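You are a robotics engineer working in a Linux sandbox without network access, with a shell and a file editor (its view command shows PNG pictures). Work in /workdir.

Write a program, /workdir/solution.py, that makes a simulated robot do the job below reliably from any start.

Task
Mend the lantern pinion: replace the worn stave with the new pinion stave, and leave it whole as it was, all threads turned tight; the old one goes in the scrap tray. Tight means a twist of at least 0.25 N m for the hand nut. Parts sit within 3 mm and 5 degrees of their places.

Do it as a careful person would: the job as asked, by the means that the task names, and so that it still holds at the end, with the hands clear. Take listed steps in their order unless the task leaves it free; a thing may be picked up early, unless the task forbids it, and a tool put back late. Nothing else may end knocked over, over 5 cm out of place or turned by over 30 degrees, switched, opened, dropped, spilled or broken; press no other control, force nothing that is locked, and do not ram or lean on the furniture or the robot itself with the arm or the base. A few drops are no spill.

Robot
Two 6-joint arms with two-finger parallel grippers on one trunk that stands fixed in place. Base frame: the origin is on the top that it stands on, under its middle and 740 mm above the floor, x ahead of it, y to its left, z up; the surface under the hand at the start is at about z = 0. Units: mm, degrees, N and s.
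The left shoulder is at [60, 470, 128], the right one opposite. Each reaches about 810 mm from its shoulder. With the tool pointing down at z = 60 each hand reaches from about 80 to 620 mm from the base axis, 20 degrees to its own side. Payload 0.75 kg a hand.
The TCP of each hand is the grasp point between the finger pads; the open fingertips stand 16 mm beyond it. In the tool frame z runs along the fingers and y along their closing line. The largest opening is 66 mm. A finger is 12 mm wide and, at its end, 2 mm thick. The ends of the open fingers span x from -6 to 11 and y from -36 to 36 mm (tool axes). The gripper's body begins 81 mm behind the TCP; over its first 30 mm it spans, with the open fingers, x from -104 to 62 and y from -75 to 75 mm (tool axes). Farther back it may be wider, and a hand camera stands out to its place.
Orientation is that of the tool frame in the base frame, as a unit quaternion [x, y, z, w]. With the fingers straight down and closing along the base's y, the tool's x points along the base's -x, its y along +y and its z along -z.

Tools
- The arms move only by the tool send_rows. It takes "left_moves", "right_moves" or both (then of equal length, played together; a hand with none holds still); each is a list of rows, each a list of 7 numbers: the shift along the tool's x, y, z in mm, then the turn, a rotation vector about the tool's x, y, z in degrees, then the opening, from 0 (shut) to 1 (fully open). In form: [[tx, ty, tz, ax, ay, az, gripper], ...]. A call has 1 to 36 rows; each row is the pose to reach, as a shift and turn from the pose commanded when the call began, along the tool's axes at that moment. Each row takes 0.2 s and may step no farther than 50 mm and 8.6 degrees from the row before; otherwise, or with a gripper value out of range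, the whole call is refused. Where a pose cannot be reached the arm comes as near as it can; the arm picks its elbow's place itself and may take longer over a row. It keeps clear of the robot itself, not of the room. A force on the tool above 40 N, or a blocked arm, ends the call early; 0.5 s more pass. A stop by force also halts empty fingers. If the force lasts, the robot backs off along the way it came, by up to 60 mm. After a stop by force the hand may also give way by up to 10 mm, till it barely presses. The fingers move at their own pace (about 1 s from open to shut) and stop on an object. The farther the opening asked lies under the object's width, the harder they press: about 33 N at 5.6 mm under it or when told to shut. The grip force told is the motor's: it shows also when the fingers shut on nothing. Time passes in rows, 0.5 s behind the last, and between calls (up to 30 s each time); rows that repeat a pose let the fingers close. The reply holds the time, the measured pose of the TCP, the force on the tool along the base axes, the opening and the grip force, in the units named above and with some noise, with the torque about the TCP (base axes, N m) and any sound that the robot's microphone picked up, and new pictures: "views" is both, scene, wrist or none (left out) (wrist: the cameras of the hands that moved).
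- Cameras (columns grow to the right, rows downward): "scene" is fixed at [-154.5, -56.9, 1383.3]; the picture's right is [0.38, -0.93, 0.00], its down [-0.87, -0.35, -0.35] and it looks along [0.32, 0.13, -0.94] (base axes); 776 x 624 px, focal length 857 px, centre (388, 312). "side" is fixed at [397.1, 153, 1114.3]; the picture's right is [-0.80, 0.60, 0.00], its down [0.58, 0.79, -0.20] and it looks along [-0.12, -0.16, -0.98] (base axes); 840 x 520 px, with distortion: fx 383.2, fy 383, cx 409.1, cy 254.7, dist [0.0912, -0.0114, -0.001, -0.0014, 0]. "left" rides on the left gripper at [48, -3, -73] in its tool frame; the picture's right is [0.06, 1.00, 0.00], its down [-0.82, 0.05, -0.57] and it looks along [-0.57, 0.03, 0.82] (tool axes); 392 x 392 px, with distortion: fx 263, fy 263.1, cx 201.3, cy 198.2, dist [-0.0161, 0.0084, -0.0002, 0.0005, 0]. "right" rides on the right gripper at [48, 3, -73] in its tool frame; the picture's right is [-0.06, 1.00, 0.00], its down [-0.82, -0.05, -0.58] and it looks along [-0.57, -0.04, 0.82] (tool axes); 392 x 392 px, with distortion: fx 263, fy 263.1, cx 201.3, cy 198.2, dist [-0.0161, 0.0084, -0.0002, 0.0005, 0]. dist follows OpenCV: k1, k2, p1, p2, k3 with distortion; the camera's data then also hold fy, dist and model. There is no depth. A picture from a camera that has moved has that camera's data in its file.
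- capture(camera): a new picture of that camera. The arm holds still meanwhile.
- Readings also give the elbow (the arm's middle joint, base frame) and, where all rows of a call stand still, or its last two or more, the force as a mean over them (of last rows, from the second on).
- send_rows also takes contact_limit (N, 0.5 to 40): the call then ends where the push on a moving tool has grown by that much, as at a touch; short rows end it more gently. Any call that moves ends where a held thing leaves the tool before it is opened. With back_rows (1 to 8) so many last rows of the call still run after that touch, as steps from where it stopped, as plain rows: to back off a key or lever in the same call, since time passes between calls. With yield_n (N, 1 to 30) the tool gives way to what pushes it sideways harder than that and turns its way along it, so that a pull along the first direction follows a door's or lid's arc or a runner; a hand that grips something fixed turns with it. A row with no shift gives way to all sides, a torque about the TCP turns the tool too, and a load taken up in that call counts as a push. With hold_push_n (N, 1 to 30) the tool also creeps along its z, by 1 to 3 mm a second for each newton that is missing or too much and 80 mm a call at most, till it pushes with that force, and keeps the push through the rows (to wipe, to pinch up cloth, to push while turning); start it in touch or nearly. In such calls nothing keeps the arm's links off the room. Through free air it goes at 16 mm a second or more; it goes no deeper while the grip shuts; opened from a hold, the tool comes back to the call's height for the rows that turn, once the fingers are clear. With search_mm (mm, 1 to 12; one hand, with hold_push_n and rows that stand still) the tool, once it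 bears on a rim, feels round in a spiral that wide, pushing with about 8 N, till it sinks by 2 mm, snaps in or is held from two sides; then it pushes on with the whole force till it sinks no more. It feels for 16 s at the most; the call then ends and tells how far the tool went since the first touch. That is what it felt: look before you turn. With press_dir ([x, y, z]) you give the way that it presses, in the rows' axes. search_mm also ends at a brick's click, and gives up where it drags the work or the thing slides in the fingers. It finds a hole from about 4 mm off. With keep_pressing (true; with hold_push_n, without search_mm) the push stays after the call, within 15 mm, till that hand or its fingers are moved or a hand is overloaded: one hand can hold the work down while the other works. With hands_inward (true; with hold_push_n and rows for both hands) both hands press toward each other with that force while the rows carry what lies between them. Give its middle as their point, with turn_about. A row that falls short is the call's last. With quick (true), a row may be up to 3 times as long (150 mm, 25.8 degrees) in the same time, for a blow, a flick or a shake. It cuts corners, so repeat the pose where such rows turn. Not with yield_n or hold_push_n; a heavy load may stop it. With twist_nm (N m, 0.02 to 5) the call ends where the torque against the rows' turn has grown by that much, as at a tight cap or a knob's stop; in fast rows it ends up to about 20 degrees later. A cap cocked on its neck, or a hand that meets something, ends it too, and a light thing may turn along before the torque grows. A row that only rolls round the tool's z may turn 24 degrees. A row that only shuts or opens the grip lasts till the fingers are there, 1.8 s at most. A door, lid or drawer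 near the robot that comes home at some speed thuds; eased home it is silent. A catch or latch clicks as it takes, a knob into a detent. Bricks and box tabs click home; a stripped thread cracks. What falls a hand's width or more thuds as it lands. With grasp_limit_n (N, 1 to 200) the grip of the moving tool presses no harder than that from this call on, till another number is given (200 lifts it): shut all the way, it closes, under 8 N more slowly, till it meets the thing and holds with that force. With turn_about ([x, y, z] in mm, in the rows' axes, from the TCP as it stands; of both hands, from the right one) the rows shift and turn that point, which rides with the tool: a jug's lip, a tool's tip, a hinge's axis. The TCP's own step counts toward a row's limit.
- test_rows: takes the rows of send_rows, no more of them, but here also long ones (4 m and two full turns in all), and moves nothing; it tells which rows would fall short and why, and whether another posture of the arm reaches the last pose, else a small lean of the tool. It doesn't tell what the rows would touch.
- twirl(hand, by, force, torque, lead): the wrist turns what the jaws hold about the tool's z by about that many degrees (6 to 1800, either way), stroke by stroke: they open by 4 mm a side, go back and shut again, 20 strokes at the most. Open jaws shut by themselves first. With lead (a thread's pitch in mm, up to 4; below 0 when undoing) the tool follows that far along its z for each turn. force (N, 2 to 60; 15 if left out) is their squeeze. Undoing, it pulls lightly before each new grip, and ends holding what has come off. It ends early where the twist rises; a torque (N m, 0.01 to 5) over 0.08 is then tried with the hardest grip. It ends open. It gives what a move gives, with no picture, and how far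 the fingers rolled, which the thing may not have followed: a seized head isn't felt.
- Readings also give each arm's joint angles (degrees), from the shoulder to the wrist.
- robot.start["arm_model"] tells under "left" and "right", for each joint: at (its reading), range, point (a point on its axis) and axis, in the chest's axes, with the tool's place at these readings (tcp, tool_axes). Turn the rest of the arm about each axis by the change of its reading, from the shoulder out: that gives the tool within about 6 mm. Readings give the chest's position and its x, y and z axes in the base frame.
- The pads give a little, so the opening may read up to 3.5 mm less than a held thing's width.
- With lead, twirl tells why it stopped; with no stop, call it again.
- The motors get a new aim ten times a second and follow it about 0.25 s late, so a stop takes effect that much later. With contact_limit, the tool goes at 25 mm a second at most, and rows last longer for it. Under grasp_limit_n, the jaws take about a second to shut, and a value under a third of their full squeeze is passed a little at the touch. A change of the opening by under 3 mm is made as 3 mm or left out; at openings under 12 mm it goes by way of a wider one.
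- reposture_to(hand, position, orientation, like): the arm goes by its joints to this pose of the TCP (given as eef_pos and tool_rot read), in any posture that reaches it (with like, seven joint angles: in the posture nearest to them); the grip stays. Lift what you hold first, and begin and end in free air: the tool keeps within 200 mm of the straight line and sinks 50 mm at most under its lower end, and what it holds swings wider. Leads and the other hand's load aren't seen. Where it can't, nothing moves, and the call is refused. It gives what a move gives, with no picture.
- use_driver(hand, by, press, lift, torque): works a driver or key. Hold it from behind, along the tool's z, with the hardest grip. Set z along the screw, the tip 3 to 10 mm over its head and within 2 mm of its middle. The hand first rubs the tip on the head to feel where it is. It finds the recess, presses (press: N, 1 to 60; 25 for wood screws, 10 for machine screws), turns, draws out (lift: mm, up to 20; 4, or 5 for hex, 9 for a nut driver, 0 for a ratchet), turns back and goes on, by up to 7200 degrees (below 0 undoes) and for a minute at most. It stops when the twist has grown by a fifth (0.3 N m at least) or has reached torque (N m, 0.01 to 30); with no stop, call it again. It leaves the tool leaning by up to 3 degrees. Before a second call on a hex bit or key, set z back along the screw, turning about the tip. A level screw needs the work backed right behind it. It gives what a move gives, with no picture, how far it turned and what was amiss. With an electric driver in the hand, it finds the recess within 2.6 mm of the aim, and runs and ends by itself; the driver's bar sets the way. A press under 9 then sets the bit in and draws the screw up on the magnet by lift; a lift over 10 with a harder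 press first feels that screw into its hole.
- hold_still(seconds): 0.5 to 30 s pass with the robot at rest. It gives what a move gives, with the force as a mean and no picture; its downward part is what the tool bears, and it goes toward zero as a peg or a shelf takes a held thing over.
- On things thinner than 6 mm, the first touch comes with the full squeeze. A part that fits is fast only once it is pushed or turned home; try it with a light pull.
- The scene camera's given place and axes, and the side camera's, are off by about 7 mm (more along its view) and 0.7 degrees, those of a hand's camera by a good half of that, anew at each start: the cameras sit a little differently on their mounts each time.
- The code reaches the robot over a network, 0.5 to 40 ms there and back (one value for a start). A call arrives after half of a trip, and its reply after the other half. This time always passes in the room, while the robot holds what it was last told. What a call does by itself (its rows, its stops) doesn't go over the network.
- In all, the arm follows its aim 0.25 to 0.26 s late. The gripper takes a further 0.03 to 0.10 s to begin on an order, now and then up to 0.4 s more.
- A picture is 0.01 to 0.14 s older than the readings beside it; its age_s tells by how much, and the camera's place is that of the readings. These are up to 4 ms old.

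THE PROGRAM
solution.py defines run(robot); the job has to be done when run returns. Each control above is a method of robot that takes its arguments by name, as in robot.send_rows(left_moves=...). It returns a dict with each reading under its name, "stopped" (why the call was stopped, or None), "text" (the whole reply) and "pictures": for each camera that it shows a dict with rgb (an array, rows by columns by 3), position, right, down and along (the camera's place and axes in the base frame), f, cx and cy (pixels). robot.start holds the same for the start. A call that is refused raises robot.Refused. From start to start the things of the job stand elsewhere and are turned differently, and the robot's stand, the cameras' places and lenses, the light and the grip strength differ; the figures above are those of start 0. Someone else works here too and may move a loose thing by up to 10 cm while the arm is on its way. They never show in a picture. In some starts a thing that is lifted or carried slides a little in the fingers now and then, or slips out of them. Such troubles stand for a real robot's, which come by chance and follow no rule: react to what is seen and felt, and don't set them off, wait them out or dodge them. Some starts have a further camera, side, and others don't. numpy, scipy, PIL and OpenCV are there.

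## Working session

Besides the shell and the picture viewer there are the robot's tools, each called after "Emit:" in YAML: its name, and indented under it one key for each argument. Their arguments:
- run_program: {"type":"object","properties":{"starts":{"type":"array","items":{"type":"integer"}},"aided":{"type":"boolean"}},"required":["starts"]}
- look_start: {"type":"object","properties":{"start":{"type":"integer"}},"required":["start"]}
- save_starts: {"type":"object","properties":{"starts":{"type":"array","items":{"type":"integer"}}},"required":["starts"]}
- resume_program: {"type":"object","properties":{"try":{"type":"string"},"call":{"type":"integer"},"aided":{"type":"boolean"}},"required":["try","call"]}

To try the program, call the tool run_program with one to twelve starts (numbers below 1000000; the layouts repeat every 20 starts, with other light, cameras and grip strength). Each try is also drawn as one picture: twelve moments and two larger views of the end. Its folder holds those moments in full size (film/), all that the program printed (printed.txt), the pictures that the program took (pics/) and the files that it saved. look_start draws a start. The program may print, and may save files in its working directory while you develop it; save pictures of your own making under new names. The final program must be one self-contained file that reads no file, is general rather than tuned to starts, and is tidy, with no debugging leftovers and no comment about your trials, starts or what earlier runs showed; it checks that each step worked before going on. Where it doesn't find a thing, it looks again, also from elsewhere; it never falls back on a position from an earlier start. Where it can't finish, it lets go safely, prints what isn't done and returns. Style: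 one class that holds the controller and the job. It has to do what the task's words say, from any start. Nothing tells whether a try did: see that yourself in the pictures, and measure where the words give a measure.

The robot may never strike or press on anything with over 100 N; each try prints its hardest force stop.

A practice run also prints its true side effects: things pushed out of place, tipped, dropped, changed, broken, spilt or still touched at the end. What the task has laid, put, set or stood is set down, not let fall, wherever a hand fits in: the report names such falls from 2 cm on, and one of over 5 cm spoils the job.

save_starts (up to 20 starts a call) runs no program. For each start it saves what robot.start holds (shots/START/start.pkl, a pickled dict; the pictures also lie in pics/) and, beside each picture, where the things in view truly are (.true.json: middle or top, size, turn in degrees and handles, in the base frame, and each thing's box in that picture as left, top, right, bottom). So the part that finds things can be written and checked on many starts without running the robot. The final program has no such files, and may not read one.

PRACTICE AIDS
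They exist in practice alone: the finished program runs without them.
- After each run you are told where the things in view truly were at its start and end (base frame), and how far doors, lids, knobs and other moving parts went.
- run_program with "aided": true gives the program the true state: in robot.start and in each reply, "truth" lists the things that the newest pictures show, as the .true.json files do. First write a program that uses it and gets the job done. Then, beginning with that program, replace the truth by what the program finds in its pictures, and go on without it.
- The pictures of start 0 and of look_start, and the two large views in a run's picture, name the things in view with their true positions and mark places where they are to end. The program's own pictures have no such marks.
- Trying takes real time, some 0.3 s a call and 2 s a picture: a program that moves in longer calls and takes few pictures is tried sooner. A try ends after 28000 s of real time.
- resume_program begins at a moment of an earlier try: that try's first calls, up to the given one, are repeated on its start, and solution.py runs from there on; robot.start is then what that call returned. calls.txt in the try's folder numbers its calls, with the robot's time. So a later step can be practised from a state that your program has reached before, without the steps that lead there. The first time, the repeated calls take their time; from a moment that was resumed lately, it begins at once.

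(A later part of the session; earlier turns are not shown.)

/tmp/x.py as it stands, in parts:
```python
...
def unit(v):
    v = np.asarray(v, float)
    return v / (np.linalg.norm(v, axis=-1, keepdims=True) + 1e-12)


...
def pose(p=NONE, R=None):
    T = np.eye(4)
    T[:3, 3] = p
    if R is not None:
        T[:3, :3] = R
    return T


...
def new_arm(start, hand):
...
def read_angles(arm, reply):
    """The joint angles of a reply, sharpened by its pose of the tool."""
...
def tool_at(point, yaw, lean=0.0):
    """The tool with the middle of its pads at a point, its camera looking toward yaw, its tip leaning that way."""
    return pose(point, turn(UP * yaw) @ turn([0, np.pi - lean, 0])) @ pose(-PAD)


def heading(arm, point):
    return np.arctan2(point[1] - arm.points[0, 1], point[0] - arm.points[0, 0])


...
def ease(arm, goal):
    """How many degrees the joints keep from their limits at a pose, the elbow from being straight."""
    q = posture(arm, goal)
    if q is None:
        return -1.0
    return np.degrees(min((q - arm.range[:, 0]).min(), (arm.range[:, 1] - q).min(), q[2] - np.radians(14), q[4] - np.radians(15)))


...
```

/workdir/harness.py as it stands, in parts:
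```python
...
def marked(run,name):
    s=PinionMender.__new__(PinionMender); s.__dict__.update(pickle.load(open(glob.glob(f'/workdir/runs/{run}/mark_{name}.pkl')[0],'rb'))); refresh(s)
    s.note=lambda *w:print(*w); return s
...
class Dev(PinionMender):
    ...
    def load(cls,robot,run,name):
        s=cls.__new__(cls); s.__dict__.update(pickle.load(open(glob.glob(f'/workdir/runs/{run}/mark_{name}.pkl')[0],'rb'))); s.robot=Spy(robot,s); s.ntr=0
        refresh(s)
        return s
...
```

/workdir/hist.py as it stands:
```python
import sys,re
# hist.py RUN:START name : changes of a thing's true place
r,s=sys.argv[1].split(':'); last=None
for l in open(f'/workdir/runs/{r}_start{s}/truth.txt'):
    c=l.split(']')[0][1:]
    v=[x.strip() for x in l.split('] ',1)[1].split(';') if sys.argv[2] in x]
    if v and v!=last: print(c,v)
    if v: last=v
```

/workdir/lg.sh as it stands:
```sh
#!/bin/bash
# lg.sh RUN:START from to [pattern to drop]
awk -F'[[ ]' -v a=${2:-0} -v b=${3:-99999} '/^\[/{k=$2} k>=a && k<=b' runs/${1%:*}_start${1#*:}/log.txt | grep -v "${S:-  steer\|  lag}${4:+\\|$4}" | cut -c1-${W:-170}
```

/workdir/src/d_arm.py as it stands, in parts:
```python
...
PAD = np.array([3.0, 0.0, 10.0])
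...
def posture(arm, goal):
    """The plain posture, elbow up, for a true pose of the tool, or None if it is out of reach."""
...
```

```bash
cd /workdir && cat harness.py | cut -c1-220
```

```text
"""dev harness: logging, overlays, checkpoints"""
from dev import *
import traceback
STD=('_eef','_tool_rot','joint','elbow','chest','moment','contact_force','grip_width','grip_force','mean force')
def refresh(s):
    s.__dict__.setdefault("shunned",[])
    for p in s.parts.values():
        p.__dict__.update(vars(KINDS[p.kind]))
        if p.name=='worn stave': p.shape=WORN_STAVE; p.tint=(ANY,-1)
        if not hasattr(p,'user'):
            p.user=s.main
            p.home=UP*(THREAD_TOP if p.kind=='nut' else p.seat) if p.kind in STACK else None if p.kind=='tray' else SOCKETS[int(p.name[-1])-1] if p.name[-1].isdigit() else s.socket
def marked(run,name):
    s=PinionMender.__new__(PinionMender); s.__dict__.update(pickle.load(open(glob.glob(f'/workdir/runs/{run}/mark_{name}.pkl')[0],'rb'))); refresh(s)
    s.note=lambda *w:print(*w); return s
class Spy:
    def __init__(s,robot,job): s.r=robot; s.job=job; s.start=robot.start; s.Refused=robot.Refused
    def slip(s,n,a):
        """dev only: lets a carried part fall, to practise the recovery"""
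        j=s.job; arm=next((x for x in j.arms if x.held and x.hand+'_moves' in a),None) if n=='send_rows' and j.drops else None
        if not arm or arm.opening!=0: return None
        rows=a[arm.hand+'_moves']; key=(arm.held.name,'on' if j.doing.startswith('putting') else 'off')
        if key not in j.drops or np.abs(np.array(rows)[:,:6]).max()<0.5: return None
        todo=j.drops[key]
        if not todo or todo[0][1] and len(rows)<=5: return None
        todo[0][0]-=len(rows)
        if todo[0][0]>0: return None
        k=max(1,len(rows)+todo.pop(0)[0]); wide=min(1,(arm.width+9)/66)
        new=[list(r) for r in rows[:min(k+2,32)]]
        for r in new[k-1:]: r[6]=wide
        new+=[new[-1][:6]+[wide]]*2+[new[-1][:6]+[0.0]]
        r=s.r.send_rows(**{arm.hand+'_moves':new},views='none'); j.calls+=1
        cmd=arm.command@step(np.r_[new[-1][:3],np.radians(new[-1][3:6])]); d=gap(cmd,reading(r,arm.hand))
        r=s.r.send_rows(**{arm.hand+'_moves':[[*map(float,d[:3]),*map(float,np.degrees(d[3:])),0.0]]*2},views='none')
        j.note('INJECTED',key,'at',(j.tool(arm)@arm.held.in_hand)[:3,3].round(),'->',r[arm.hand+'_eef_pos'],r[arm.hand+'_grip_width'])
        r['stopped']='the held thing left the tool'; return r
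    def __getattr__(s,n):
        def f(**a):
            j=s.job; j.calls+=1; r=s.slip(n,a) or getattr(s.r,n)(**a)
            if r.get('truth') and r.get('pictures'):
                j.truth=r['truth']
                with open('truth.txt','a') as f: f.write(f"[{j.calls}] "+'; '.join(f"{t['name']} {t['centre']} {t.get('yaw')} {t.get('tilt')}" for t in r['truth'] if 'centre' in t)+'\n')
            odd=[l for l in r['text'].split('\n') if not any(x in l for x in STD) and not l.startswith('t:') and l.strip()]
            if odd and n!='capture' and (r.get('stopped') or not r.get('pictures') or 'heard' in r['text']):
                j.note('SAID',n,{k:v for k,v in a.items() if 'moves' not in k},' | '.join(odd))
            with open('raw.pkl','ab') as f: pickle.dump((j.calls,n,a,{k:v for k,v in r.items() if k not in('pictures','truth')},{x.hand:x.command for x in j.arms}),f)
            return r
        return f
class Dev(PinionMender):
    calls=0; nk=0; ntr=0; most=8
    def __init__(self,robot): super().__init__(Spy(robot,self))
    def note(self,*w):
        with open('log.txt','a') as f: f.write(f"[{self.calls} {self.reply.get('t',0):.0f}s] "+' '.join(str(x) for x in w)+'\n')
        if w[0] in('held','part','found'): self.tru(w[1])
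    def trouble(self,t):
        self.note('TROUBLE',t); self.ntr+=1; self.mark(f't{self.ntr}')
        if self.ntr>=self.most: raise KeyboardInterrupt
    def tru(self,name):
        p=self.parts.get(name); tn={'washer':'thick washer','new stave':'pinion stave'}.get(name,name)
        c=[t for t in getattr(self,'truth',[]) if t['name']==tn and 'centre' in t]
        T=p.T if p.T is not None else next((self.tool(a)@p.in_hand for a in self.arms if a.held is p),None)
        if c and T is not None:
            m=apply(T,UP*p.height/2); t=min(c,key=lambda t:np.linalg.norm(m-t['centre']))
            with open('log.txt','a') as f: f.write(f"      true {t['centre']} yaw {t.get('yaw')} tilt {t.get('tilt')}\n")
    def keep(self,name,pic,items):
        os.makedirs('ov',exist_ok=True); self.nk+=1; b=f'ov/{self.calls:04d}_{self.nk:03d}_{name}'
        cv2.imwrite(b+'.jpg',overlay(pic,items,2 if pic.size[0]<500 else 1,text=f'{self.calls} {name}'),[1,90])
        pickle.dump((dict(rgb=pic.rgb,f=pic.f,centre=pic.centre,dist=pic.dist,eye=pic.eye,blind=pic.blind,solids=pic.solids),
            {k:(p.T,getattr(p,'in_hand',None)) for k,p in self.parts.items()},self.stand,{a.hand:(self.tool(a),a.width) for a in self.arms},[it[1] for it in items],
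            self.state() if name in('look',) else None,pic.arm.hand),open(b+'.pkl','wb'))
    def state(self): return {k:v for k,v in self.__dict__.items() if k not in('robot','reply')}
    def mark(self,name):
        if isinstance(name,int): name=len(super().steps())-name
        d={k:v for k,v in self.__dict__.items() if k!='robot'}
        pickle.dump(d,open(f'mark_{name}.pkl','wb')); self.note('MARK',name,'call',self.calls)
    @classmethod
    def load(cls,robot,run,name):
        s=cls.__new__(cls); s.__dict__.update(pickle.load(open(glob.glob(f'/workdir/runs/{run}/mark_{name}.pkl')[0],'rb'))); s.robot=Spy(robot,s); s.ntr=0
        refresh(s)
        return s
    first=0; drops={}; shifts={}; doing=''
    def attempt(self,action,*args):
        self.doing=next((x[0] for x in super().steps() if x[1]==action and x[2:]==args),'')
        for name,d in self.shifts.get(self.doing,()):
            self.note('SHIFTED',name,d)
            if name=='stand': self.shift_stand(self.stand@upright(d[0],d[1],0,np.radians(d[2])))
            else: self.parts[name].T=pose([d[0],d[1],0])@self.parts[name].T@upright(0,0,0,np.radians(d[2]))
        return super().attempt(action,*args)
    def steps(self): return super().steps()[self.first:]
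    def failed(self):
        if not isinstance(sys.exc_info()[1],RuntimeError): print(traceback.format_exc()[-700:])
    def go(self,first=0):
        import io,contextlib
        self.first=first; out=io.StringIO()
        try:
            with contextlib.redirect_stdout(out): self.mend()
        except KeyboardInterrupt: out.write('too many troubles')
        except Exception: out.write(traceback.format_exc())
        open('out.txt','w').write(out.getvalue())
        L=[l[:110] for l in out.getvalue().split('\n') if l and not l.startswith('No view')]
        print(' | '.join(l.replace('Trouble: ','') for k,l in enumerate(L) if l not in L[max(0,k-1):k])[-900:])
def repic(d):
    pic=picture(dict(rgb=d['rgb'],f=d['f'][0],fy=d['f'][1],cx=d['centre'][0]+.5,cy=d['centre'][1]+.5,dist=d['dist'],position=d['eye'][:3,3],right=d['eye'][:3,0],down=d['eye'][:3,1],along=d['eye'][:3,2]))
    pic.blind=d['blind']; pic.solids=d.get('solids',[]); return pic
def at(run,call):
    """the job and the picture as they were at a look"""
    f=sorted(glob.glob(f'/workdir/runs/{run}/ov/{call:04d}_*_look.pkl'))[0]; d=pickle.load(open(f,'rb'))
    s=PinionMender.__new__(PinionMender); s.__dict__.update(d[5]); s.reply={}
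    refresh(s)
    s.note=lambda *w:print(*w); pic=repic(d[0]); pic.arm=[a for a in s.arms if a.hand==d[6]][0]; pic.sure=True
    return s,pic

CARRIES={('thread cap','off'):(24,52),('hand nut','off'):(24,52),('washer','off'):(29,60),('top disc','off'):(22,65),('worn stave','off'):(47,80),
 ('new stave','on'):(17,45),('top disc','on'):(22,70),('washer','on'):(30,65),('hand nut','on'):(27,60),('thread cap','on'):(23,60)}
def start_number(): return int(os.getcwd().rsplit('start',1)[1].split('_')[0].split('-')[0])
def draw_drops(keys,seed):
    g=np.random.default_rng(seed); d={}
    for k in keys:
        big=g.random()<0.8; d.setdefault(k,[]).append([int(g.integers(1 if big else 8,CARRIES[k][0 if big else 1])),big])
    return d
class Marathon(Dev):
    """dev only: lets parts fall again and again, to practise the recovery"""
    plan=(('thread cap',2),('hand nut',4),('washer',1))
    def steps(self):
        S=PinionMender.steps(self); out=S[:2]
        for name,n in self.plan:
            out.append((f'taking off the {name}',self.remove,name))
            for k in range(n): out+=[('raise',self.hoist,name),('again',self.again,name)]
        return out[self.first:]
    def mark(self,name):
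        if isinstance(name,int): name=len(self.steps())+self.first-name; self.ntr0=self.ntr; self.call0=self.calls
        d={k:v for k,v in self.__dict__.items() if k!='robot'}
        pickle.dump(d,open(f'mark_{name}.pkl','wb')); self.note('MARK',name,'call',self.calls)
    ntr0=0; call0=0
    def look(self,arm):
        if self.calls-self.call0>420: raise KeyboardInterrupt
        return super().look(arm)
    def trouble(self,t):
        self.note('TROUBLE',t); self.ntr+=1; self.mark(f't{self.ntr}')
        if self.ntr-self.ntr0>=self.most: raise KeyboardInterrupt
    def hoist(self,name):
        part=self.parts[name]; self.drops={}
        if not self.holder(part):
            self.set_out(part); self.pick(part,[self.main],lambda arm:self.plan_grip(arm,part,part.T,LEANS,HOVER))
        arm=self.main; place=UP*part.seat
        yaw=self.plan_seat(arm,part,part.in_hand,place,SHAFT_TOP+18-part.seat)
        self.travel(arm,self.stand@upright(0,0,SHAFT_TOP+14,yaw)@inv(part.in_hand))
        g=np.random.default_rng(start_number()*1000+self.calls)
        self.drops={(name,'off'):[[int(g.integers(1,14)),True]]}
    def again(self,name): self.set_out(self.parts[name])
```

```bash
cd /workdir && cat runs/034_start181/out.txt | head -20; grep -n "SHIFTED\|TROUBLE\|stand moved\|astray\|MARK\|SAID" runs/034_start181/log.txt | cut -c1-170 | head -60; python3 hist.py 034:181 "pinion stand" | head -20
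```

```text
Trouble: the stand has been moved.
Trouble: the new stave isn't where it was.
Trouble: the right hand can't reach [290.  -1. 234.].
Trouble: the right hand can't reach [290.  -1. 234.].
Trouble: the right hand can't reach [290.  -1. 234.].
Trouble: the right hand can't reach [290.  -1. 234.].
Trouble: the right hand can't reach [290.  -1. 234.].
Trouble: the right hand can't reach [290.  -1. 234.].
Trouble: the right hand can't reach [290.  -1. 234.].
Stopped, as the right hand can't reach [290.  -1. 234.]. Not done: tightening the hand nut; putting on the thread cap.
27:[16 39s] MARK 1 call 16
57:[24 76s] MARK 2 call 24
82:[44 100s] SAID send_rows {'views': 'none'} heard: pop
93:[49 116s] stand moved [ 1.96 -2.18 -0.25]
120:[70 132s] MARK 3 call 70
159:[104 175s] stand moved [-0.8   1.48  0.27]
304:[229 347s] MARK 4 call 229
305:[229 347s] SHIFTED stand (-30, 70, -10)
306:[229 347s] stand moved [-30.  70. -10.]
310:[231 354s] stand astray 154 178
311:[231 354s] stand moved [ 35.3  -21.47  11.14]
312:[231 354s] TROUBLE the stand has been moved
313:[231 354s] MARK t1 call 231
386:[287 413s] MARK 5 call 287
471:[355 486s] MARK 6 call 355
474:[357 490s] stand moved [-1.54  0.66 -0.34]
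480:[359 495s] MARK 7 call 359
602:[439 637s] MARK 8 call 439
603:[439 637s] SHIFTED new stave (-40, 60, 0)
612:[441 642s] TROUBLE the new stave isn't where it was
613:[441 642s] MARK t2 call 441
745:[532 742s] MARK 9 call 532
921:[667 876s] MARK 10 call 667
1038:[757 959s] MARK 11 call 757
1160:[852 1051s] MARK 12 call 852
1161:[852 1051s] TROUBLE the right hand can't reach [290.  -1. 234.]
1162:[852 1051s] MARK t3 call 852
1163:[852 1051s] TROUBLE the right hand can't reach [290.  -1. 234.]
1164:[852 1051s] MARK t4 call 852
1169:[854 1064s] TROUBLE the right hand can't reach [290.  -1. 234.]
1170:[854 1064s] MARK t5 call 854
1175:[856 1067s] TROUBLE the right hand can't reach [290.  -1. 234.]
1176:[856 1067s] MARK t6 call 856
1181:[858 1070s] TROUBLE the right hand can't reach [290.  -1. 234.]
1182:[858 1070s] MARK t7 call 858
1187:[860 1073s] TROUBLE the right hand can't reach [290.  -1. 234.]
1188:[860 1073s] MARK t8 call 860
1193:[862 1077s] TROUBLE the right hand can't reach [290.  -1. 234.]
1194:[862 1077s] MARK t9 call 862
2 ['pinion stand [290.0, -40.0, 109.0] -90.0 0']
231 ['pinion stand [291.0, 3.0, 109.0] -89.0 0']
```

```bash
cd /workdir && cat src/d_arm.py | sed -n 1,135p
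```

```text
# ---------------------------------------------------------------- an arm's geometry

JOINTS = [0, 1, 3, 4, 5, 6]
FULL_OPENING = 66.0
FOREARM = 35.0
PAD = np.array([3.0, 0.0, 10.0])
# What is unknown of an arm: joint offsets, joint sag, place of its foot, seat of its camera.
ARM_DOUBT = np.r_[np.radians([2, 1.2, 1.2, 3.5, 3.5, 3.5] + [0.5] * 6), 15, 15, 3, [4.5] * 3, np.radians([0.4] * 3)]
ARM_REST = np.r_[0.4, 0.4, 0.5, np.radians([0.1] * 3)]
SIGHT_FLOOR = np.r_[0.15, 0.15, 0.2, np.radians([0.08] * 3)]


def reading(reply, hand):
    return pose(reply[hand + "_eef_pos"], Rotation.from_quat(reply[hand + "_tool_rot"]).as_matrix())


def new_arm(start, hand):
    told = start["arm_model"][hand]
    chest = pose(start["chest position"], Rotation.from_matrix(np.array(start["chest axes"]).T).as_matrix())
    mount = inv(reading(start, hand)) @ picture(start["pictures"][hand]).eye
    return Record(hand=hand, at=np.radians(told["at"])[JOINTS], range=np.radians(told["range"])[JOINTS],
                  points=apply(chest, np.array(told["point"])[JOINTS]),
                  axes=unit(np.array(told["axis"])[JOINTS]) @ chest[:3, :3].T,
                  tool=chest @ pose(told["tcp"], Rotation.from_matrix(np.array(told["tool_axes"]).T).as_matrix()),
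                  mount=mount, errors=np.zeros(len(ARM_DOUBT)), errors_cov=np.diag(ARM_DOUBT ** 2),
                  sights=[], finger_sights=[], weights=np.zeros((0, 6)), held=None,
                  command=reading(start, hand), opening=FULL_OPENING)


def chain(arm, q):
    """The tool's pose at joint angles q, and the joints' points and axes."""
    T, points, axes = np.eye(4), np.zeros((6, 3)), np.zeros((6, 3))
    for j in range(6):
        points[j], axes[j] = apply(T, arm.points[j]), T[:3, :3] @ arm.axes[j]
        R = turn(arm.axes[j] * (q[j] - arm.at[j]))
        T = T @ pose(arm.points[j] - R @ arm.points[j], R)
    return T @ arm.tool, points, axes


def jacobian(T, points, axes):
    """Shift and turn of the tool, in its own axes, for a turn of each joint."""
    return np.vstack([(np.cross(axes, T[:3, 3] - points) @ T[:3, :3]).T, (axes @ T[:3, :3]).T])


def model(arm, q):
    """The tool's pose at the read angles q with the errors known so far, and how it changes with them."""
    T, points, axes = chain(arm, q)
    ends = np.vstack([points, T[:3, 3]])
    weight = np.array([axes[j] @ np.cross(UP, ends[j + 1:].mean(0) - points[j]) for j in range(6)]) / 300
    T, points, axes = chain(arm, q + arm.errors[:6] + arm.errors[6:12] * weight)
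    J = jacobian(T, points, axes)
    T[:3, 3] += arm.errors[12:15]
    return T, np.c_[J, J * weight, np.vstack([T[:3, :3].T, np.zeros((3, 3))]), np.zeros((6, 6))]


def camera_seat(arm):
    return arm.mount @ step(arm.errors[15:])


def likeness(arm, q, when=-1):
    """How near the posture q, at the time of the sight number when, is to each sight: 0 to 1."""
    apart = (np.array([sight.q for sight in arm.sights]).reshape(-1, 6) - q) / np.radians([20, 20, 35, 25, 35, 70])
    d = np.sqrt(3) * np.linalg.norm(apart, axis=1)
    order = np.arange(len(d))
    return (1 + d) * np.exp(-d) * (0.6 + 0.4 * 0.6 ** np.abs(order - order[when:][:1]))


def true_pose(arm, q):
    return model(arm, q)[0] @ step(likeness(arm, q) @ arm.weights)


def camera_doubt(arm, q):
    """A 6 x 6 factor of what is unknown of the camera's pose at q, in the tool's axes."""
    J = model(arm, q)[1]
    J[:, 15:] = adjoint(camera_seat(arm))
    return np.linalg.cholesky(J @ arm.errors_cov @ J.T + np.diag((1.5 * ARM_REST) ** 2))


def calibrate(arm):
    """Finds the arm's errors from all sights; what is left over is kept for postures near each sight."""
    n = len(arm.sights)
    near = np.array([likeness(arm, sight.q, k) for k, sight in enumerate(arm.sights)]).reshape(n, n)
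    for _ in range(3 if n < 4 else 1):
        seat = camera_seat(arm)
        across = adjoint(seat)
        info, pull = np.diag(ARM_DOUBT ** -2.0), -arm.errors / ARM_DOUBT ** 2
        for sight in arm.finger_sights:
            sure = np.linalg.inv(sight.cov)
            info[15:, 15:] += across.T @ sure @ across
            pull[15:] += across.T @ sure @ gap(np.eye(4), sight.eye @ inv(seat))
        J, miss = np.zeros((6 * n, len(ARM_DOUBT))), np.zeros(6 * n)
        noise = np.kron(near, np.diag(ARM_REST ** 2))
        for k, sight in enumerate(arm.sights):
            rows = slice(6 * k, 6 * k + 6)
            T, J[rows] = model(arm, sight.q)
            J[rows, 15:], miss[rows] = across, gap(T, sight.eye @ inv(seat))
            noise[rows, rows] += sight.cov
        solved = np.linalg.solve(noise, np.c_[J, miss]) if n else np.zeros((0, len(ARM_DOUBT) + 1))
        arm.errors_cov = np.linalg.inv(info + J.T @ solved[:, :-1])
        change = arm.errors_cov @ (pull + J.T @ solved[:, -1])
        arm.errors = arm.errors + change
        arm.weights = (solved[:, -1] - solved[:, :-1] @ change).reshape(n, 6) * ARM_REST ** 2


def sight_of(found, T, tool, eye, q):
    """What a fit of a shape that truly stands at T tells of the camera's pose; tool and eye are as they
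    were taken to be."""
    into = adjoint(inv(found.T) @ tool)
    loose = np.diag(np.r_[[20.0] * 3, np.radians([8.0] * 3)] ** -2)
    cov = np.linalg.inv(into.T @ found.info @ into + loose)
    rest = tool @ step(-cov @ into.T @ found.pull) @ inv(tool)
    return Record(q=q, eye=T @ inv(found.T) @ rest @ eye, cov=2 * cov + np.diag(SIGHT_FLOOR ** 2))


def angles_for(arm, goal, q, truly=True):
    """Joint angles near q that bring the tool to goal (truly, or as read), or None if there are none."""
    q = np.array(q)
    weigh = np.r_[1, 1, 1, 200, 200, 200]
    for _ in range(40):
        if truly:
            T, J = model(arm, q)
            T, J = T @ step(likeness(arm, q) @ arm.weights), J[:, :6]
        else:
            T, points, axes = chain(arm, q)
            J = jacobian(T, points, axes)
        miss, J = gap(T, goal) * weigh, J * weigh[:, None]
        if np.abs(miss).max() < 0.02:
            return q
        change = np.linalg.solve(J.T @ J + 25 * np.eye(6), J.T @ miss)
        q = np.clip(q + change * min(1, 0.5 / np.abs(change).max()), *arm.range.T)
    return None


def read_angles(arm, reply):
    """The joint angles of a reply, sharpened by its pose of the tool."""
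```

```bash
cd /workdir && cat > t27.py <<'E'
from harness import *
for i in range(20):
    st=pickle.load(open(f'shots/{i}/start.pkl','rb'))
    t=json.load(open(f'shots/{i}/pics/000_scene.true.json'))
    c=[x for x in t['things'] if x['name']=='top disc'][0]
    arms=[new_arm(st,h) for h in('left','right')]
    out=[]
    for a in arms:
        a.q=read_angles(a,st)
        p=np.array(c['centre'],float); d=np.hypot(*(p-a.points[0])[:2])
        T=tool_at([p[0],p[1],187+11+26],heading(a,p))@pose(PAD*[1,0,0])
        out.append((round(d),round(ease(a,T),1)))
    print(i,c['centre'],c.get('yaw'),out)
E
python3 t27.py
```

```text
0 [290.0, -40.0, 151.0] -90.0 [(560, -1.0), (488, np.float64(22.3))]
1 [290.0, -40.0, 151.0] -90.0 [(559, -1.0), (488, np.float64(22.2))]
2 [290.0, -40.0, 151.0] -90.0 [(560, -1.0), (488, np.float64(22.2))]
3 [290.0, -40.0, 151.0] -90.0 [(560, -1.0), (488, np.float64(22.2))]
4 [290.0, -40.0, 151.0] -90.0 [(560, -1.0), (487, np.float64(22.3))]
5 [290.0, -40.0, 151.0] -90.0 [(559, -1.0), (487, np.float64(22.3))]
6 [290.0, -40.0, 151.0] -90.0 [(560, -1.0), (487, np.float64(22.3))]
7 [290.0, -40.0, 151.0] -90.0 [(560, -1.0), (487, np.float64(22.2))]
8 [290.0, -40.0, 151.0] -90.0 [(560, -1.0), (488, np.float64(22.2))]
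9 [290.0, -40.0, 151.0] -90.0 [(560, -1.0), (488, np.float64(22.2))]
10 [290.0, -90.0, 151.0] -90.0 [(605, -1.0), (444, np.float64(28.8))]
11 [290.0, -40.0, 151.0] -90.0 [(559, -1.0), (488, np.float64(22.1))]
12 [290.0, -40.0, 151.0] -90.0 [(560, -1.0), (487, np.float64(22.3))]
13 [290.0, 60.0, 151.0] -90.0 [(470, np.float64(25.4)), (578, -1.0)]
14 [290.0, -90.0, 151.0] -90.0 [(605, -1.0), (444, np.float64(28.8))]
15 [290.0, -40.0, 151.0] -90.0 [(560, -1.0), (488, np.float64(22.2))]
16 [290.0, -40.0, 151.0] -90.0 [(560, -1.0), (487, np.float64(22.3))]
17 [290.0, -40.0, 151.0] -90.0 [(560, -1.0), (487, np.float64(22.2))]
18 [290.0, -40.0, 151.0] -90.0 [(560, -1.0), (488, np.float64(22.2))]
19 [290.0, 10.0, 151.0] -90.0 [(514, np.float64(14.5)), (532, -1.0)]
```

```bash
cd /workdir && sed -n 135,210p src/d_arm.py; cat > t28.py <<'E'
from harness import *
import glob
def far(a,z,lean=0):
    lo,hi=440,640
    d=unit(np.array([290,0.])-a.points[0,:2])
    for _ in range(8):
        m=(lo+hi)/2; p=a.points[0,:2]+m*d
        T=tool_at([p[0],p[1],z],heading(a,np.r_[p,0]),np.radians(lean))@pose(PAD*[1,0,0])
        if posture(a,T) is None: hi=m
        else: lo=m
    p=np.array([290,10 if a.hand=='left' else -10.,z])
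    return lo-np.hypot(*(p-a.points[0])[:2])
for f in sorted(glob.glob('runs/03[2-4]*/mark_3.pkl')):
    run=f.split('/')[1]; s=marked(run,'3')
    print(run,[(a.hand,round(far(a,224)),round(far(a,224,4)),round(far(a,198))) for a in s.arms])
E
python3 t28.py
```

```text
    """The joint angles of a reply, sharpened by its pose of the tool."""
    q = np.radians(reply[arm.hand + "_joint angles"])[JOINTS]
    T, points, axes = chain(arm, q)
    weigh = np.r_[[1 / 0.1] * 3, [1 / 0.001] * 3]
    J = jacobian(T, points, axes) * weigh[:, None]
    return q + np.linalg.solve(J.T @ J + np.eye(6) / np.radians(0.06) ** 2, J.T @ (gap(T, reading(reply, arm.hand)) * weigh))


def blind_fingers(pic, tool, width):
    """Marks what the fingers hide of a hand's picture."""
    view = inv(pic.eye) @ tool
    finger = [[-2.4, -0.6, 16.8], [8.8, -0.6, 16.8], [8.8, 2.6, 16.8], [21, 29, -43], [21, 5, -43], [-31, 7, -62], [-31, 40, -62]]
    slide = [[20, 14, -27], [20, 70, -27], [26, 70, -40], [26, 14, -40], [-31, 70, -62], [-31, 14, -62]]
    for side in (1, -1):
        for corners in (finger, slide):
            pixels = project(pic, apply(view, (np.array(corners) + [0, width / 2, 0]) * [1, side, 1]))
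            cv2.fillConvexPoly(pic.blind, cv2.convexHull(np.round(pixels).astype(np.int32)), 1)


def tool_at(point, yaw, lean=0.0):
    """The tool with the middle of its pads at a point, its camera looking toward yaw, its tip leaning that way."""
    return pose(point, turn(UP * yaw) @ turn([0, np.pi - lean, 0])) @ pose(-PAD)


def heading(arm, point):
    return np.arctan2(point[1] - arm.points[0, 1], point[0] - arm.points[0, 0])


def raised(T, by):
    return pose(UP * by) @ T


def posture(arm, goal):
    """The plain posture, elbow up, for a true pose of the tool, or None if it is out of reach."""
    T, points, axes = chain(arm, np.zeros(6))
    upper, fore = points[2] - points[1], np.linalg.norm(points[4] - points[2])
    wrist = apply(goal, -UP * np.linalg.norm(T[:3, 3] - points[4])) - points[1]
    a, slant = np.linalg.norm(upper), np.arctan2(upper[0], upper[2])
    cosine = (wrist @ wrist - a * a - fore * fore) / (2 * a * fore)
    if cosine > 1.05:
        return None
    bend = np.arccos(np.clip(cosine, -0.99, 0.99))
    reach = np.arctan2(np.hypot(*wrist[:2]), wrist[2]) - np.arctan2(fore * np.sin(bend), a + fore * np.cos(bend))
    q = np.r_[np.arctan2(wrist[1], wrist[0]) * np.sign(axes[0, 2]), reach - slant, bend + slant, 0, 0, 0]
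    rest = chain(arm, q)[0][:3, :3].T @ goal[:3, :3]
    q[3:] = np.arctan2(rest[1, 2], rest[0, 2]), np.arccos(np.clip(rest[2, 2], -1, 1)), np.arctan2(rest[2, 1], -rest[2, 0])
    q[[3, 5]] *= np.sign(axes[[3, 5], 2])
    return angles_for(arm, goal, np.clip(q, *arm.range.T))


def ease(arm, goal):
    """How many degrees the joints keep from their limits at a pose, the elbow from being straight."""
    q = posture(arm, goal)
    if q is None:
        return -1.0
    return np.degrees(min((q - arm.range[:, 0]).min(), (arm.range[:, 1] - q).min(), q[2] - np.radians(14), q[4] - np.radians(15)))


def forearm_room(arm, q, solids):
    """How far the forearm keeps from the solids, up to 25 mm."""
    points = chain(arm, q)[1]
    return clearance(solids, np.linspace(points[2], points[4], 100), 25.0 + FOREARM) - FOREARM


def perch(arm, yaw):
    """A high pose near the arm's own foot."""
    return tool_at(arm.points[0] * [1, 1, 0] + [290 * np.cos(yaw), 290 * np.sin(yaw), 320], yaw, np.radians(10))


def facing(tool):
    """The yaw that tool_at was given."""
    return np.arctan2(-tool[0, 1], tool[1, 1])


def lean_of(tool):
    return np.degrees(np.arctan2(-tool[2, 0], -tool[2, 2]))
032_start160 [('left', 13, 27, 27), ('right', 7, 22, 22)]
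032_start161 [('left', 8, 23, 23), ('right', 7, 22, 21)]
032_start162 [('left', 8, 23, 22), ('right', 3, 18, 17)]
032_start163 [('left', 11, 26, 26), ('right', 7, 22, 21)]
032_start164 [('left', 5, 20, 19), ('right', 8, 23, 23)]
032_start165 [('left', 13, 28, 27), ('right', 1, 16, 16)]
032_start166 [('left', 2, 18, 17), ('right', 11, 26, 25)]
032_start167 [('left', 6, 21, 21), ('right', 2, 17, 16)]
033_start168 [('left', 10, 25, 25), ('right', 1, 16, 16)]
033_start169 [('left', 9, 24, 23), ('right', -1, 14, 13)]
033_start170 [('left', 12, 27, 26), ('right', 3, 18, 18)]
033_start171 [('left', 6, 21, 20), ('right', 5, 20, 19)]
033_start172 [('left', 11, 26, 25), ('right', 6, 21, 20)]
033_start173 [('left', 10, 25, 24), ('right', 10, 25, 24)]
033_start174 [('left', 10, 25, 24), ('right', 9, 23, 23)]
033_start175 [('left', 9, 23, 23), ('right', 9, 24, 24)]
033_start176 [('left', 6, 20, 20), ('right', 6, 20, 20)]
033_start177 [('left', 2, 16, 16), ('right', 17, 32, 31)]
033_start178 [('left', 6, 21, 21), ('right', 2, 17, 16)]
033_start179 [('left', 5, 19, 19), ('right', 0, 15, 14)]
034_start180 [('left', 11, 26, 25), ('right', 6, 20, 20)]
034_start181 [('left', 17, 32, 31), ('right', 4, 20, 19)]
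034_start182 [('left', 9, 24, 23), ('right', 9, 24, 24)]
034_start183 [('left', 14, 29, 29), ('right', 5, 20, 19)]
034_start184 [('left', 4, 19, 18), ('right', 9, 23, 23)]
034_start185 [('left', 8, 24, 23), ('right', 8, 23, 22)]
034_start186 [('left', 9, 23, 23), ('right', 7, 22, 21)]
034_start187 [('left', 9, 24, 23), ('right', 2, 16, 16)]
034_start188 [('left', 9, 24, 23), ('right', 4, 19, 18)]
034_start189 [('left', 5, 20, 19), ('right', 5, 19, 19)]
034_start190 [('left', 7, 22, 21), ('right', 6, 21, 20)]
034_start193 [('left', 10, 25, 24), ('right', 13, 28, 27)]
```

```bash
cd /workdir && ls -d runs/*_start{19,39,59,179} 2>/dev/null; grep -c "out of reach" runs/*_start{19,39,59,179}/log.txt 2>/dev/null; grep -l "out of reach" runs/03*/log.txt; grep -h "out of reach" runs/*_start{19,39,59,179}/log.txt | cut -c1-200 | head
```

```text
runs/004_start19
runs/019_start19
runs/020_start19
runs/021_start39
runs/026_start39
runs/028_start59
runs/033_start179
runs/019_start19/log.txt:0
runs/020_start19/log.txt:0
runs/021_start39/log.txt:0
runs/026_start39/log.txt:0
runs/028_start59/log.txt:13
runs/033_start179/log.txt:0
runs/031_start141/log.txt
runs/031_start152/log.txt
runs/034_start186/log.txt
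runs/034_start189/log.txt
runs/034_start190/log.txt
[917 1070s] SAID send_rows {'views': 'none'} left hand out of reach, approached as far as the arm can: row 1 (row 1: the arm is stretched; short by 8.0 mm and 0.0 degrees)
[919 1072s] SAID send_rows {'views': 'none'} left hand out of reach, approached as far as the arm can: row 1 (row 1: the arm is stretched; short by 5.0 mm and 0.0 degrees)
[920 1072s] SAID send_rows {'views': 'none'} left hand out of reach, approached as far as the arm can: row 1 (row 1: the arm is stretched; short by 5.0 mm and 0.0 degrees)
[924 1076s] SAID send_rows {'views': 'none'} left hand out of reach, approached as far as the arm can: row 1 (row 1: the arm is stretched; short by 7.0 mm and 0.0 degrees)
[935 1084s] SAID send_rows {'views': 'none'} left hand out of reach, approached as far as the arm can: row 1 (row 1: the arm is stretched; short by 7.0 mm and 0.0 degrees)
[940 1088s] SAID send_rows {'views': 'none'} left hand out of reach, approached as far as the arm can: row 1 (row 1: the arm is stretched; short by 7.0 mm and 0.0 degrees)
[945 1092s] SAID send_rows {'views': 'none'} left hand out of reach, approached as far as the arm can: row 1 (row 1: the arm is stretched; short by 7.0 mm and 0.0 degrees)
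[947 1093s] SAID send_rows {'views': 'none'} left hand out of reach, approached as far as the arm can: row 1 (row 1: the arm is stretched; short by 7.0 mm and 0.0 degrees)
[948 1094s] SAID send_rows {'views': 'none'} left hand out of reach, approached as far as the arm can: row 1 (row 1: the arm is stretched; short by 5.0 mm and 0.0 degrees)
[964 1106s] SAID send_rows {'views': 'none'} left hand out of reach, approached as far as the arm can: row 1 (row 1: the arm is stretched; short by 7.0 mm and 0.0 degrees)
```

```bash
cd /workdir && S=zzz W=190 ./lg.sh 028:59 905 950 "look\|route" | head -70; cat runs/028_start59/out.txt
```

```text
[905 1060s]   steer [-0.   0.2 24.7] [-0. -0. -0.] [-7.4 13.9 -8.4] [ 0.03 -0.01  0.4   0.04 -0.12  0.  ]
[906 1060s]   steer [-0.1  0.4 18.4] [ 0.  0. -0.] [-7.6 13.9 -9. ] [ 0.04 -0.06  0.24  0.05  0.04 -0.01]
[907 1061s]   steer [-0.2  0.8 12.5] [ 0.2  0.  -0. ] [-6.3 14.4 -8.5] [ 0.04 -0.1   0.17  0.08  0.04 -0.02]
[908 1062s]   steer [-0.   1.4  5.5] [ 0.4  0.1 -0.1] [-8.  16.8 -9.1] [ 0.1  -0.19 -0.04  0.06  0.11  0.1 ]
[909 1063s]   steer [0.5 0.5 3.5] [ 0.1 -0.  -0. ] [-7.2 14.5 -8.4] [ 0.13 -0.22  0.52  0.06 -0.14  0.07]
[910 1064s]   steer [ 0.4  1.1 -4.3] [ 0.3  0.1 -0. ] [-8.5 15.4 -9.9] [ 0.14 -0.3   0.15  0.09  0.05  0.04]
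[912 1065s] part hand nut 105 203 [ 0.2 -0.2 -1.7] [ 0.   0.1 -0. ] [288.    5.1 185.3]
      true [289.0, 11.0, 185.0] yaw 59.0 tilt 180
[912 1065s] MARK 12 call 912
[913 1068s]   lag [-0.  -1.3 -2.2] [ 0.13  0.9  -1.24 -0.19  0.64 -0.06] [-0.01  0.75 -0.5  -0.13  0.45 -0.3 ]
[914 1068s] part hand nut 43 101 [ 0.1  0.1 -0.8] [-0.1  0.   5.8] [288.3   5.  186.2]
      true [289.0, 11.0, 185.0] yaw 59.0 tilt 180
[914 1068s] TROUBLE the hand nut isn't where it was
[914 1068s] MARK t4 call 914
[914 1068s]   steer [ 0.  0. 35.] [0. 0. 0.] [-11.5  22.7 -11.2] [ 0.04 -0.47  0.08  0.12 -0.24  0.28]
[915 1069s]   steer [-0.4  1.4 29.5] [ 0.1  0.  -0. ] [-6.4 12.1 -5.2] [ 0.07  0.89 -2.67  0.11  1.06  0.29]
[916 1070s]   steer [-0.1  0.6 33.6] [-0.7 -0.3 -0. ] [ 5.6 -8.8  4. ] [0. 0. 0. 0. 0. 0.]
[917 1070s] SAID send_rows {'views': 'none'} left hand out of reach, approached as far as the arm can: row 1 (row 1: the arm is stretched; short by 8.0 mm and 0.0 degrees)
[917 1071s]   steer [-0.1  0.5 33.8] [-0.8 -0.3  0. ] [ 4.1 -9.   4.8] [0. 0. 0. 0. 0. 0.]
[918 1072s]   steer [ 1.7 -1.4 22.1] [ 0.3 -0.   0.1] [-4.7  8.8 -3.2] [0. 0. 0. 0. 0. 0.]
[919 1072s] SAID send_rows {'views': 'none'} left hand out of reach, approached as far as the arm can: row 1 (row 1: the arm is stretched; short by 5.0 mm and 0.0 degrees)
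[919 1072s]   steer [ 1.6 -1.4 21.8] [ 0.4 -0.   0.1] [-6.4  8.3 -2.9] [0. 0. 0. 0. 0. 0.]
[920 1072s] SAID send_rows {'views': 'none'} left hand out of reach, approached as far as the arm can: row 1 (row 1: the arm is stretched; short by 5.0 mm and 0.0 degrees)
[920 1073s]   steer [ 1.2 -0.5 31. ] [-0.6 -0.6  0. ] [-2.   1.2 -3.3] [0. 0. 0. 0. 0. 0.]
[921 1074s]   steer [ 1.  -0.6 31.9] [-0.8 -0.7  0. ] [-1.4  1.4 -5.4] [0. 0. 0. 0. 0. 0.]
[922 1075s]   steer [ 0.9 -0.6 31.6] [-0.7 -0.6  0. ] [-1.8  1.3 -5.2] [0. 0. 0. 0. 0. 0.]
[923 1076s]   steer [ 1.4 -2.7 26. ] [-0.5 -0.5 -0. ] [ 3.  -7.6  0.3] [0. 0. 0. 0. 0. 0.]
[924 1076s] SAID send_rows {'views': 'none'} left hand out of reach, approached as far as the arm can: row 1 (row 1: the arm is stretched; short by 7.0 mm and 0.0 degrees)
[924 1076s]   steer [ 1.4 -2.8 26.4] [-0.5 -0.6 -0. ] [ 4.7 -8.8  1.9] [0. 0. 0. 0. 0. 0.]
[925 1077s]   steer [ 2.6 -4.7 17.2] [ 0.3 -0.2  0. ] [-3.5  6.5 -3.3] [0. 0. 0. 0. 0. 0.]
[926 1078s]   steer [ 2.5 -4.8 16.4] [ 0.4 -0.1 -0. ] [-3.4  5.9 -2.6] [0. 0. 0. 0. 0. 0.]
[927 1079s]   steer [ 3.1 -6.3 10.8] [ 0.8  0.2 -0. ] [-5.7  6.8 -0.8] [0. 0. 0. 0. 0. 0.]
[928 1079s]   steer [ 2.8 -6.1 11.4] [ 0.8  0.1 -0. ] [-3.2  4.3  0. ] [0. 0. 0. 0. 0. 0.]
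[929 1080s]   steer [ 2.8 -6.1 11.3] [ 0.8  0.2 -0. ] [-3.6  5.  -0.5] [0. 0. 0. 0. 0. 0.]
[930 1081s]   steer [ 2.7 -6.1 11.4] [ 0.8  0.1 -0. ] [-0.9  1.2  3.1] [0. 0. 0. 0. 0. 0.]
[931 1082s]   steer [ 2.7 -6.  11.6] [ 0.8  0.1 -0. ] [-0.2  0.   1.7] [0. 0. 0. 0. 0. 0.]
[932 1082s]   steer [ 2.8 -6.4 11.6] [ 0.7  0.1 -0. ] [-2.6  4.5 -0.4] [0. 0. 0. 0. 0. 0.]
[933 1083s]   steer [ 2.8 -6.4 11.6] [ 0.7  0.1 -0. ] [-1.8  4.7  0.1] [0. 0. 0. 0. 0. 0.]
[934 1084s]   steer [ 2.8 -6.4 11.5] [ 0.7  0.1 -0. ] [-2.   3.7  0.3] [0. 0. 0. 0. 0. 0.]
[935 1084s] SAID send_rows {'views': 'none'} left hand out of reach, approached as far as the arm can: row 1 (row 1: the arm is stretched; short by 7.0 mm and 0.0 degrees)
[935 1085s]   steer [ 2.8 -6.4 11.5] [ 0.7  0.1 -0. ] [-2.6  3.3  0.1] [0. 0. 0. 0. 0. 0.]
[936 1085s]   steer [ 3.2 -7.3  9.3] [ 0.8  0.1 -0. ] [-2.   5.2 -0.1] [0. 0. 0. 0. 0. 0.]
[937 1086s]   steer [ 3.4 -7.6  9.2] [0.7 0.1 0. ] [-2.3  4.9  0. ] [0. 0. 0. 0. 0. 0.]
[938 1087s]   steer [ 3.4 -7.5  9.2] [0.7 0.1 0. ] [-1.7  4.3  1. ] [0. 0. 0. 0. 0. 0.]
[939 1088s]   steer [ 3.4 -7.5  9.2] [0.7 0.1 0. ] [-2.2  4.3  0.6] [0. 0. 0. 0. 0. 0.]
[940 1088s] SAID send_rows {'views': 'none'} left hand out of reach, approached as far as the arm can: row 1 (row 1: the arm is stretched; short by 7.0 mm and 0.0 degrees)
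[940 1088s]   steer [ 3.4 -7.5  9.1] [0.8 0.1 0. ] [-2.8  4.6  1.4] [0. 0. 0. 0. 0. 0.]
[941 1089s]   steer [ 3.4 -7.4  9.2] [0.8 0.1 0. ] [-1.8  3.1  0.9] [0. 0. 0. 0. 0. 0.]
[942 1090s]   steer [ 3.6 -7.7  9.1] [0.7 0.1 0. ] [-2.8  4.3  0.6] [0. 0. 0. 0. 0. 0.]
[943 1091s]   steer [ 3.6 -7.7  9. ] [0.7 0.1 0. ] [-1.8  4.   0.5] [0. 0. 0. 0. 0. 0.]
[944 1092s]   steer [ 3.  -6.9 11.8] [ 0.5  0.  -0.1] [0.6 0.7 1.9] [0. 0. 0. 0. 0. 0.]
[945 1092s] SAID send_rows {'views': 'none'} left hand out of reach, approached as far as the arm can: row 1 (row 1: the arm is stretched; short by 7.0 mm and 0.0 degrees)
[945 1092s]   steer [ 2.4 -5.9 15.2] [ 0.2 -0.1 -0.1] [ 1.5 -0.9  1.4] [0. 0. 0. 0. 0. 0.]
[946 1093s]   steer [ 2.4 -5.9 15.3] [ 0.2 -0.1 -0.1] [ 1.4 -1.6  1.3] [0. 0. 0. 0. 0. 0.]
[947 1093s] SAID send_rows {'views': 'none'} left hand out of reach, approached as far as the arm can: row 1 (row 1: the arm is stretched; short by 7.0 mm and 0.0 degrees)
[947 1094s]   steer [ 2.1 -4.5 23.2] [-0.6 -0.5 -0. ] [ 4.  -5.4 -1.8] [0. 0. 0. 0. 0. 0.]
[948 1094s] SAID send_rows {'views': 'none'} left hand out of reach, approached as far as the arm can: row 1 (row 1: the arm is stretched; short by 5.0 mm and 0.0 degrees)
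[948 1094s]   steer [ 2.2 -4.6 23.5] [-0.7 -0.6  0. ] [ 3.3 -5.5 -2.2] [0. 0. 0. 0. 0. 0.]
[949 1095s]   steer [ 2.4 -5.2 21. ] [-0.5 -0.4 -0. ] [-1.1  1.2 -4.3] [0. 0. 0. 0. 0. 0.]
[950 1096s]   steer [ 2.8 -5.9 17.8] [-0.2 -0.3 -0. ] [-0.8  2.1 -3.5] [0. 0. 0. 0. 0. 0.]cat: runs/028_start59/out.txt: No such file or directory
```

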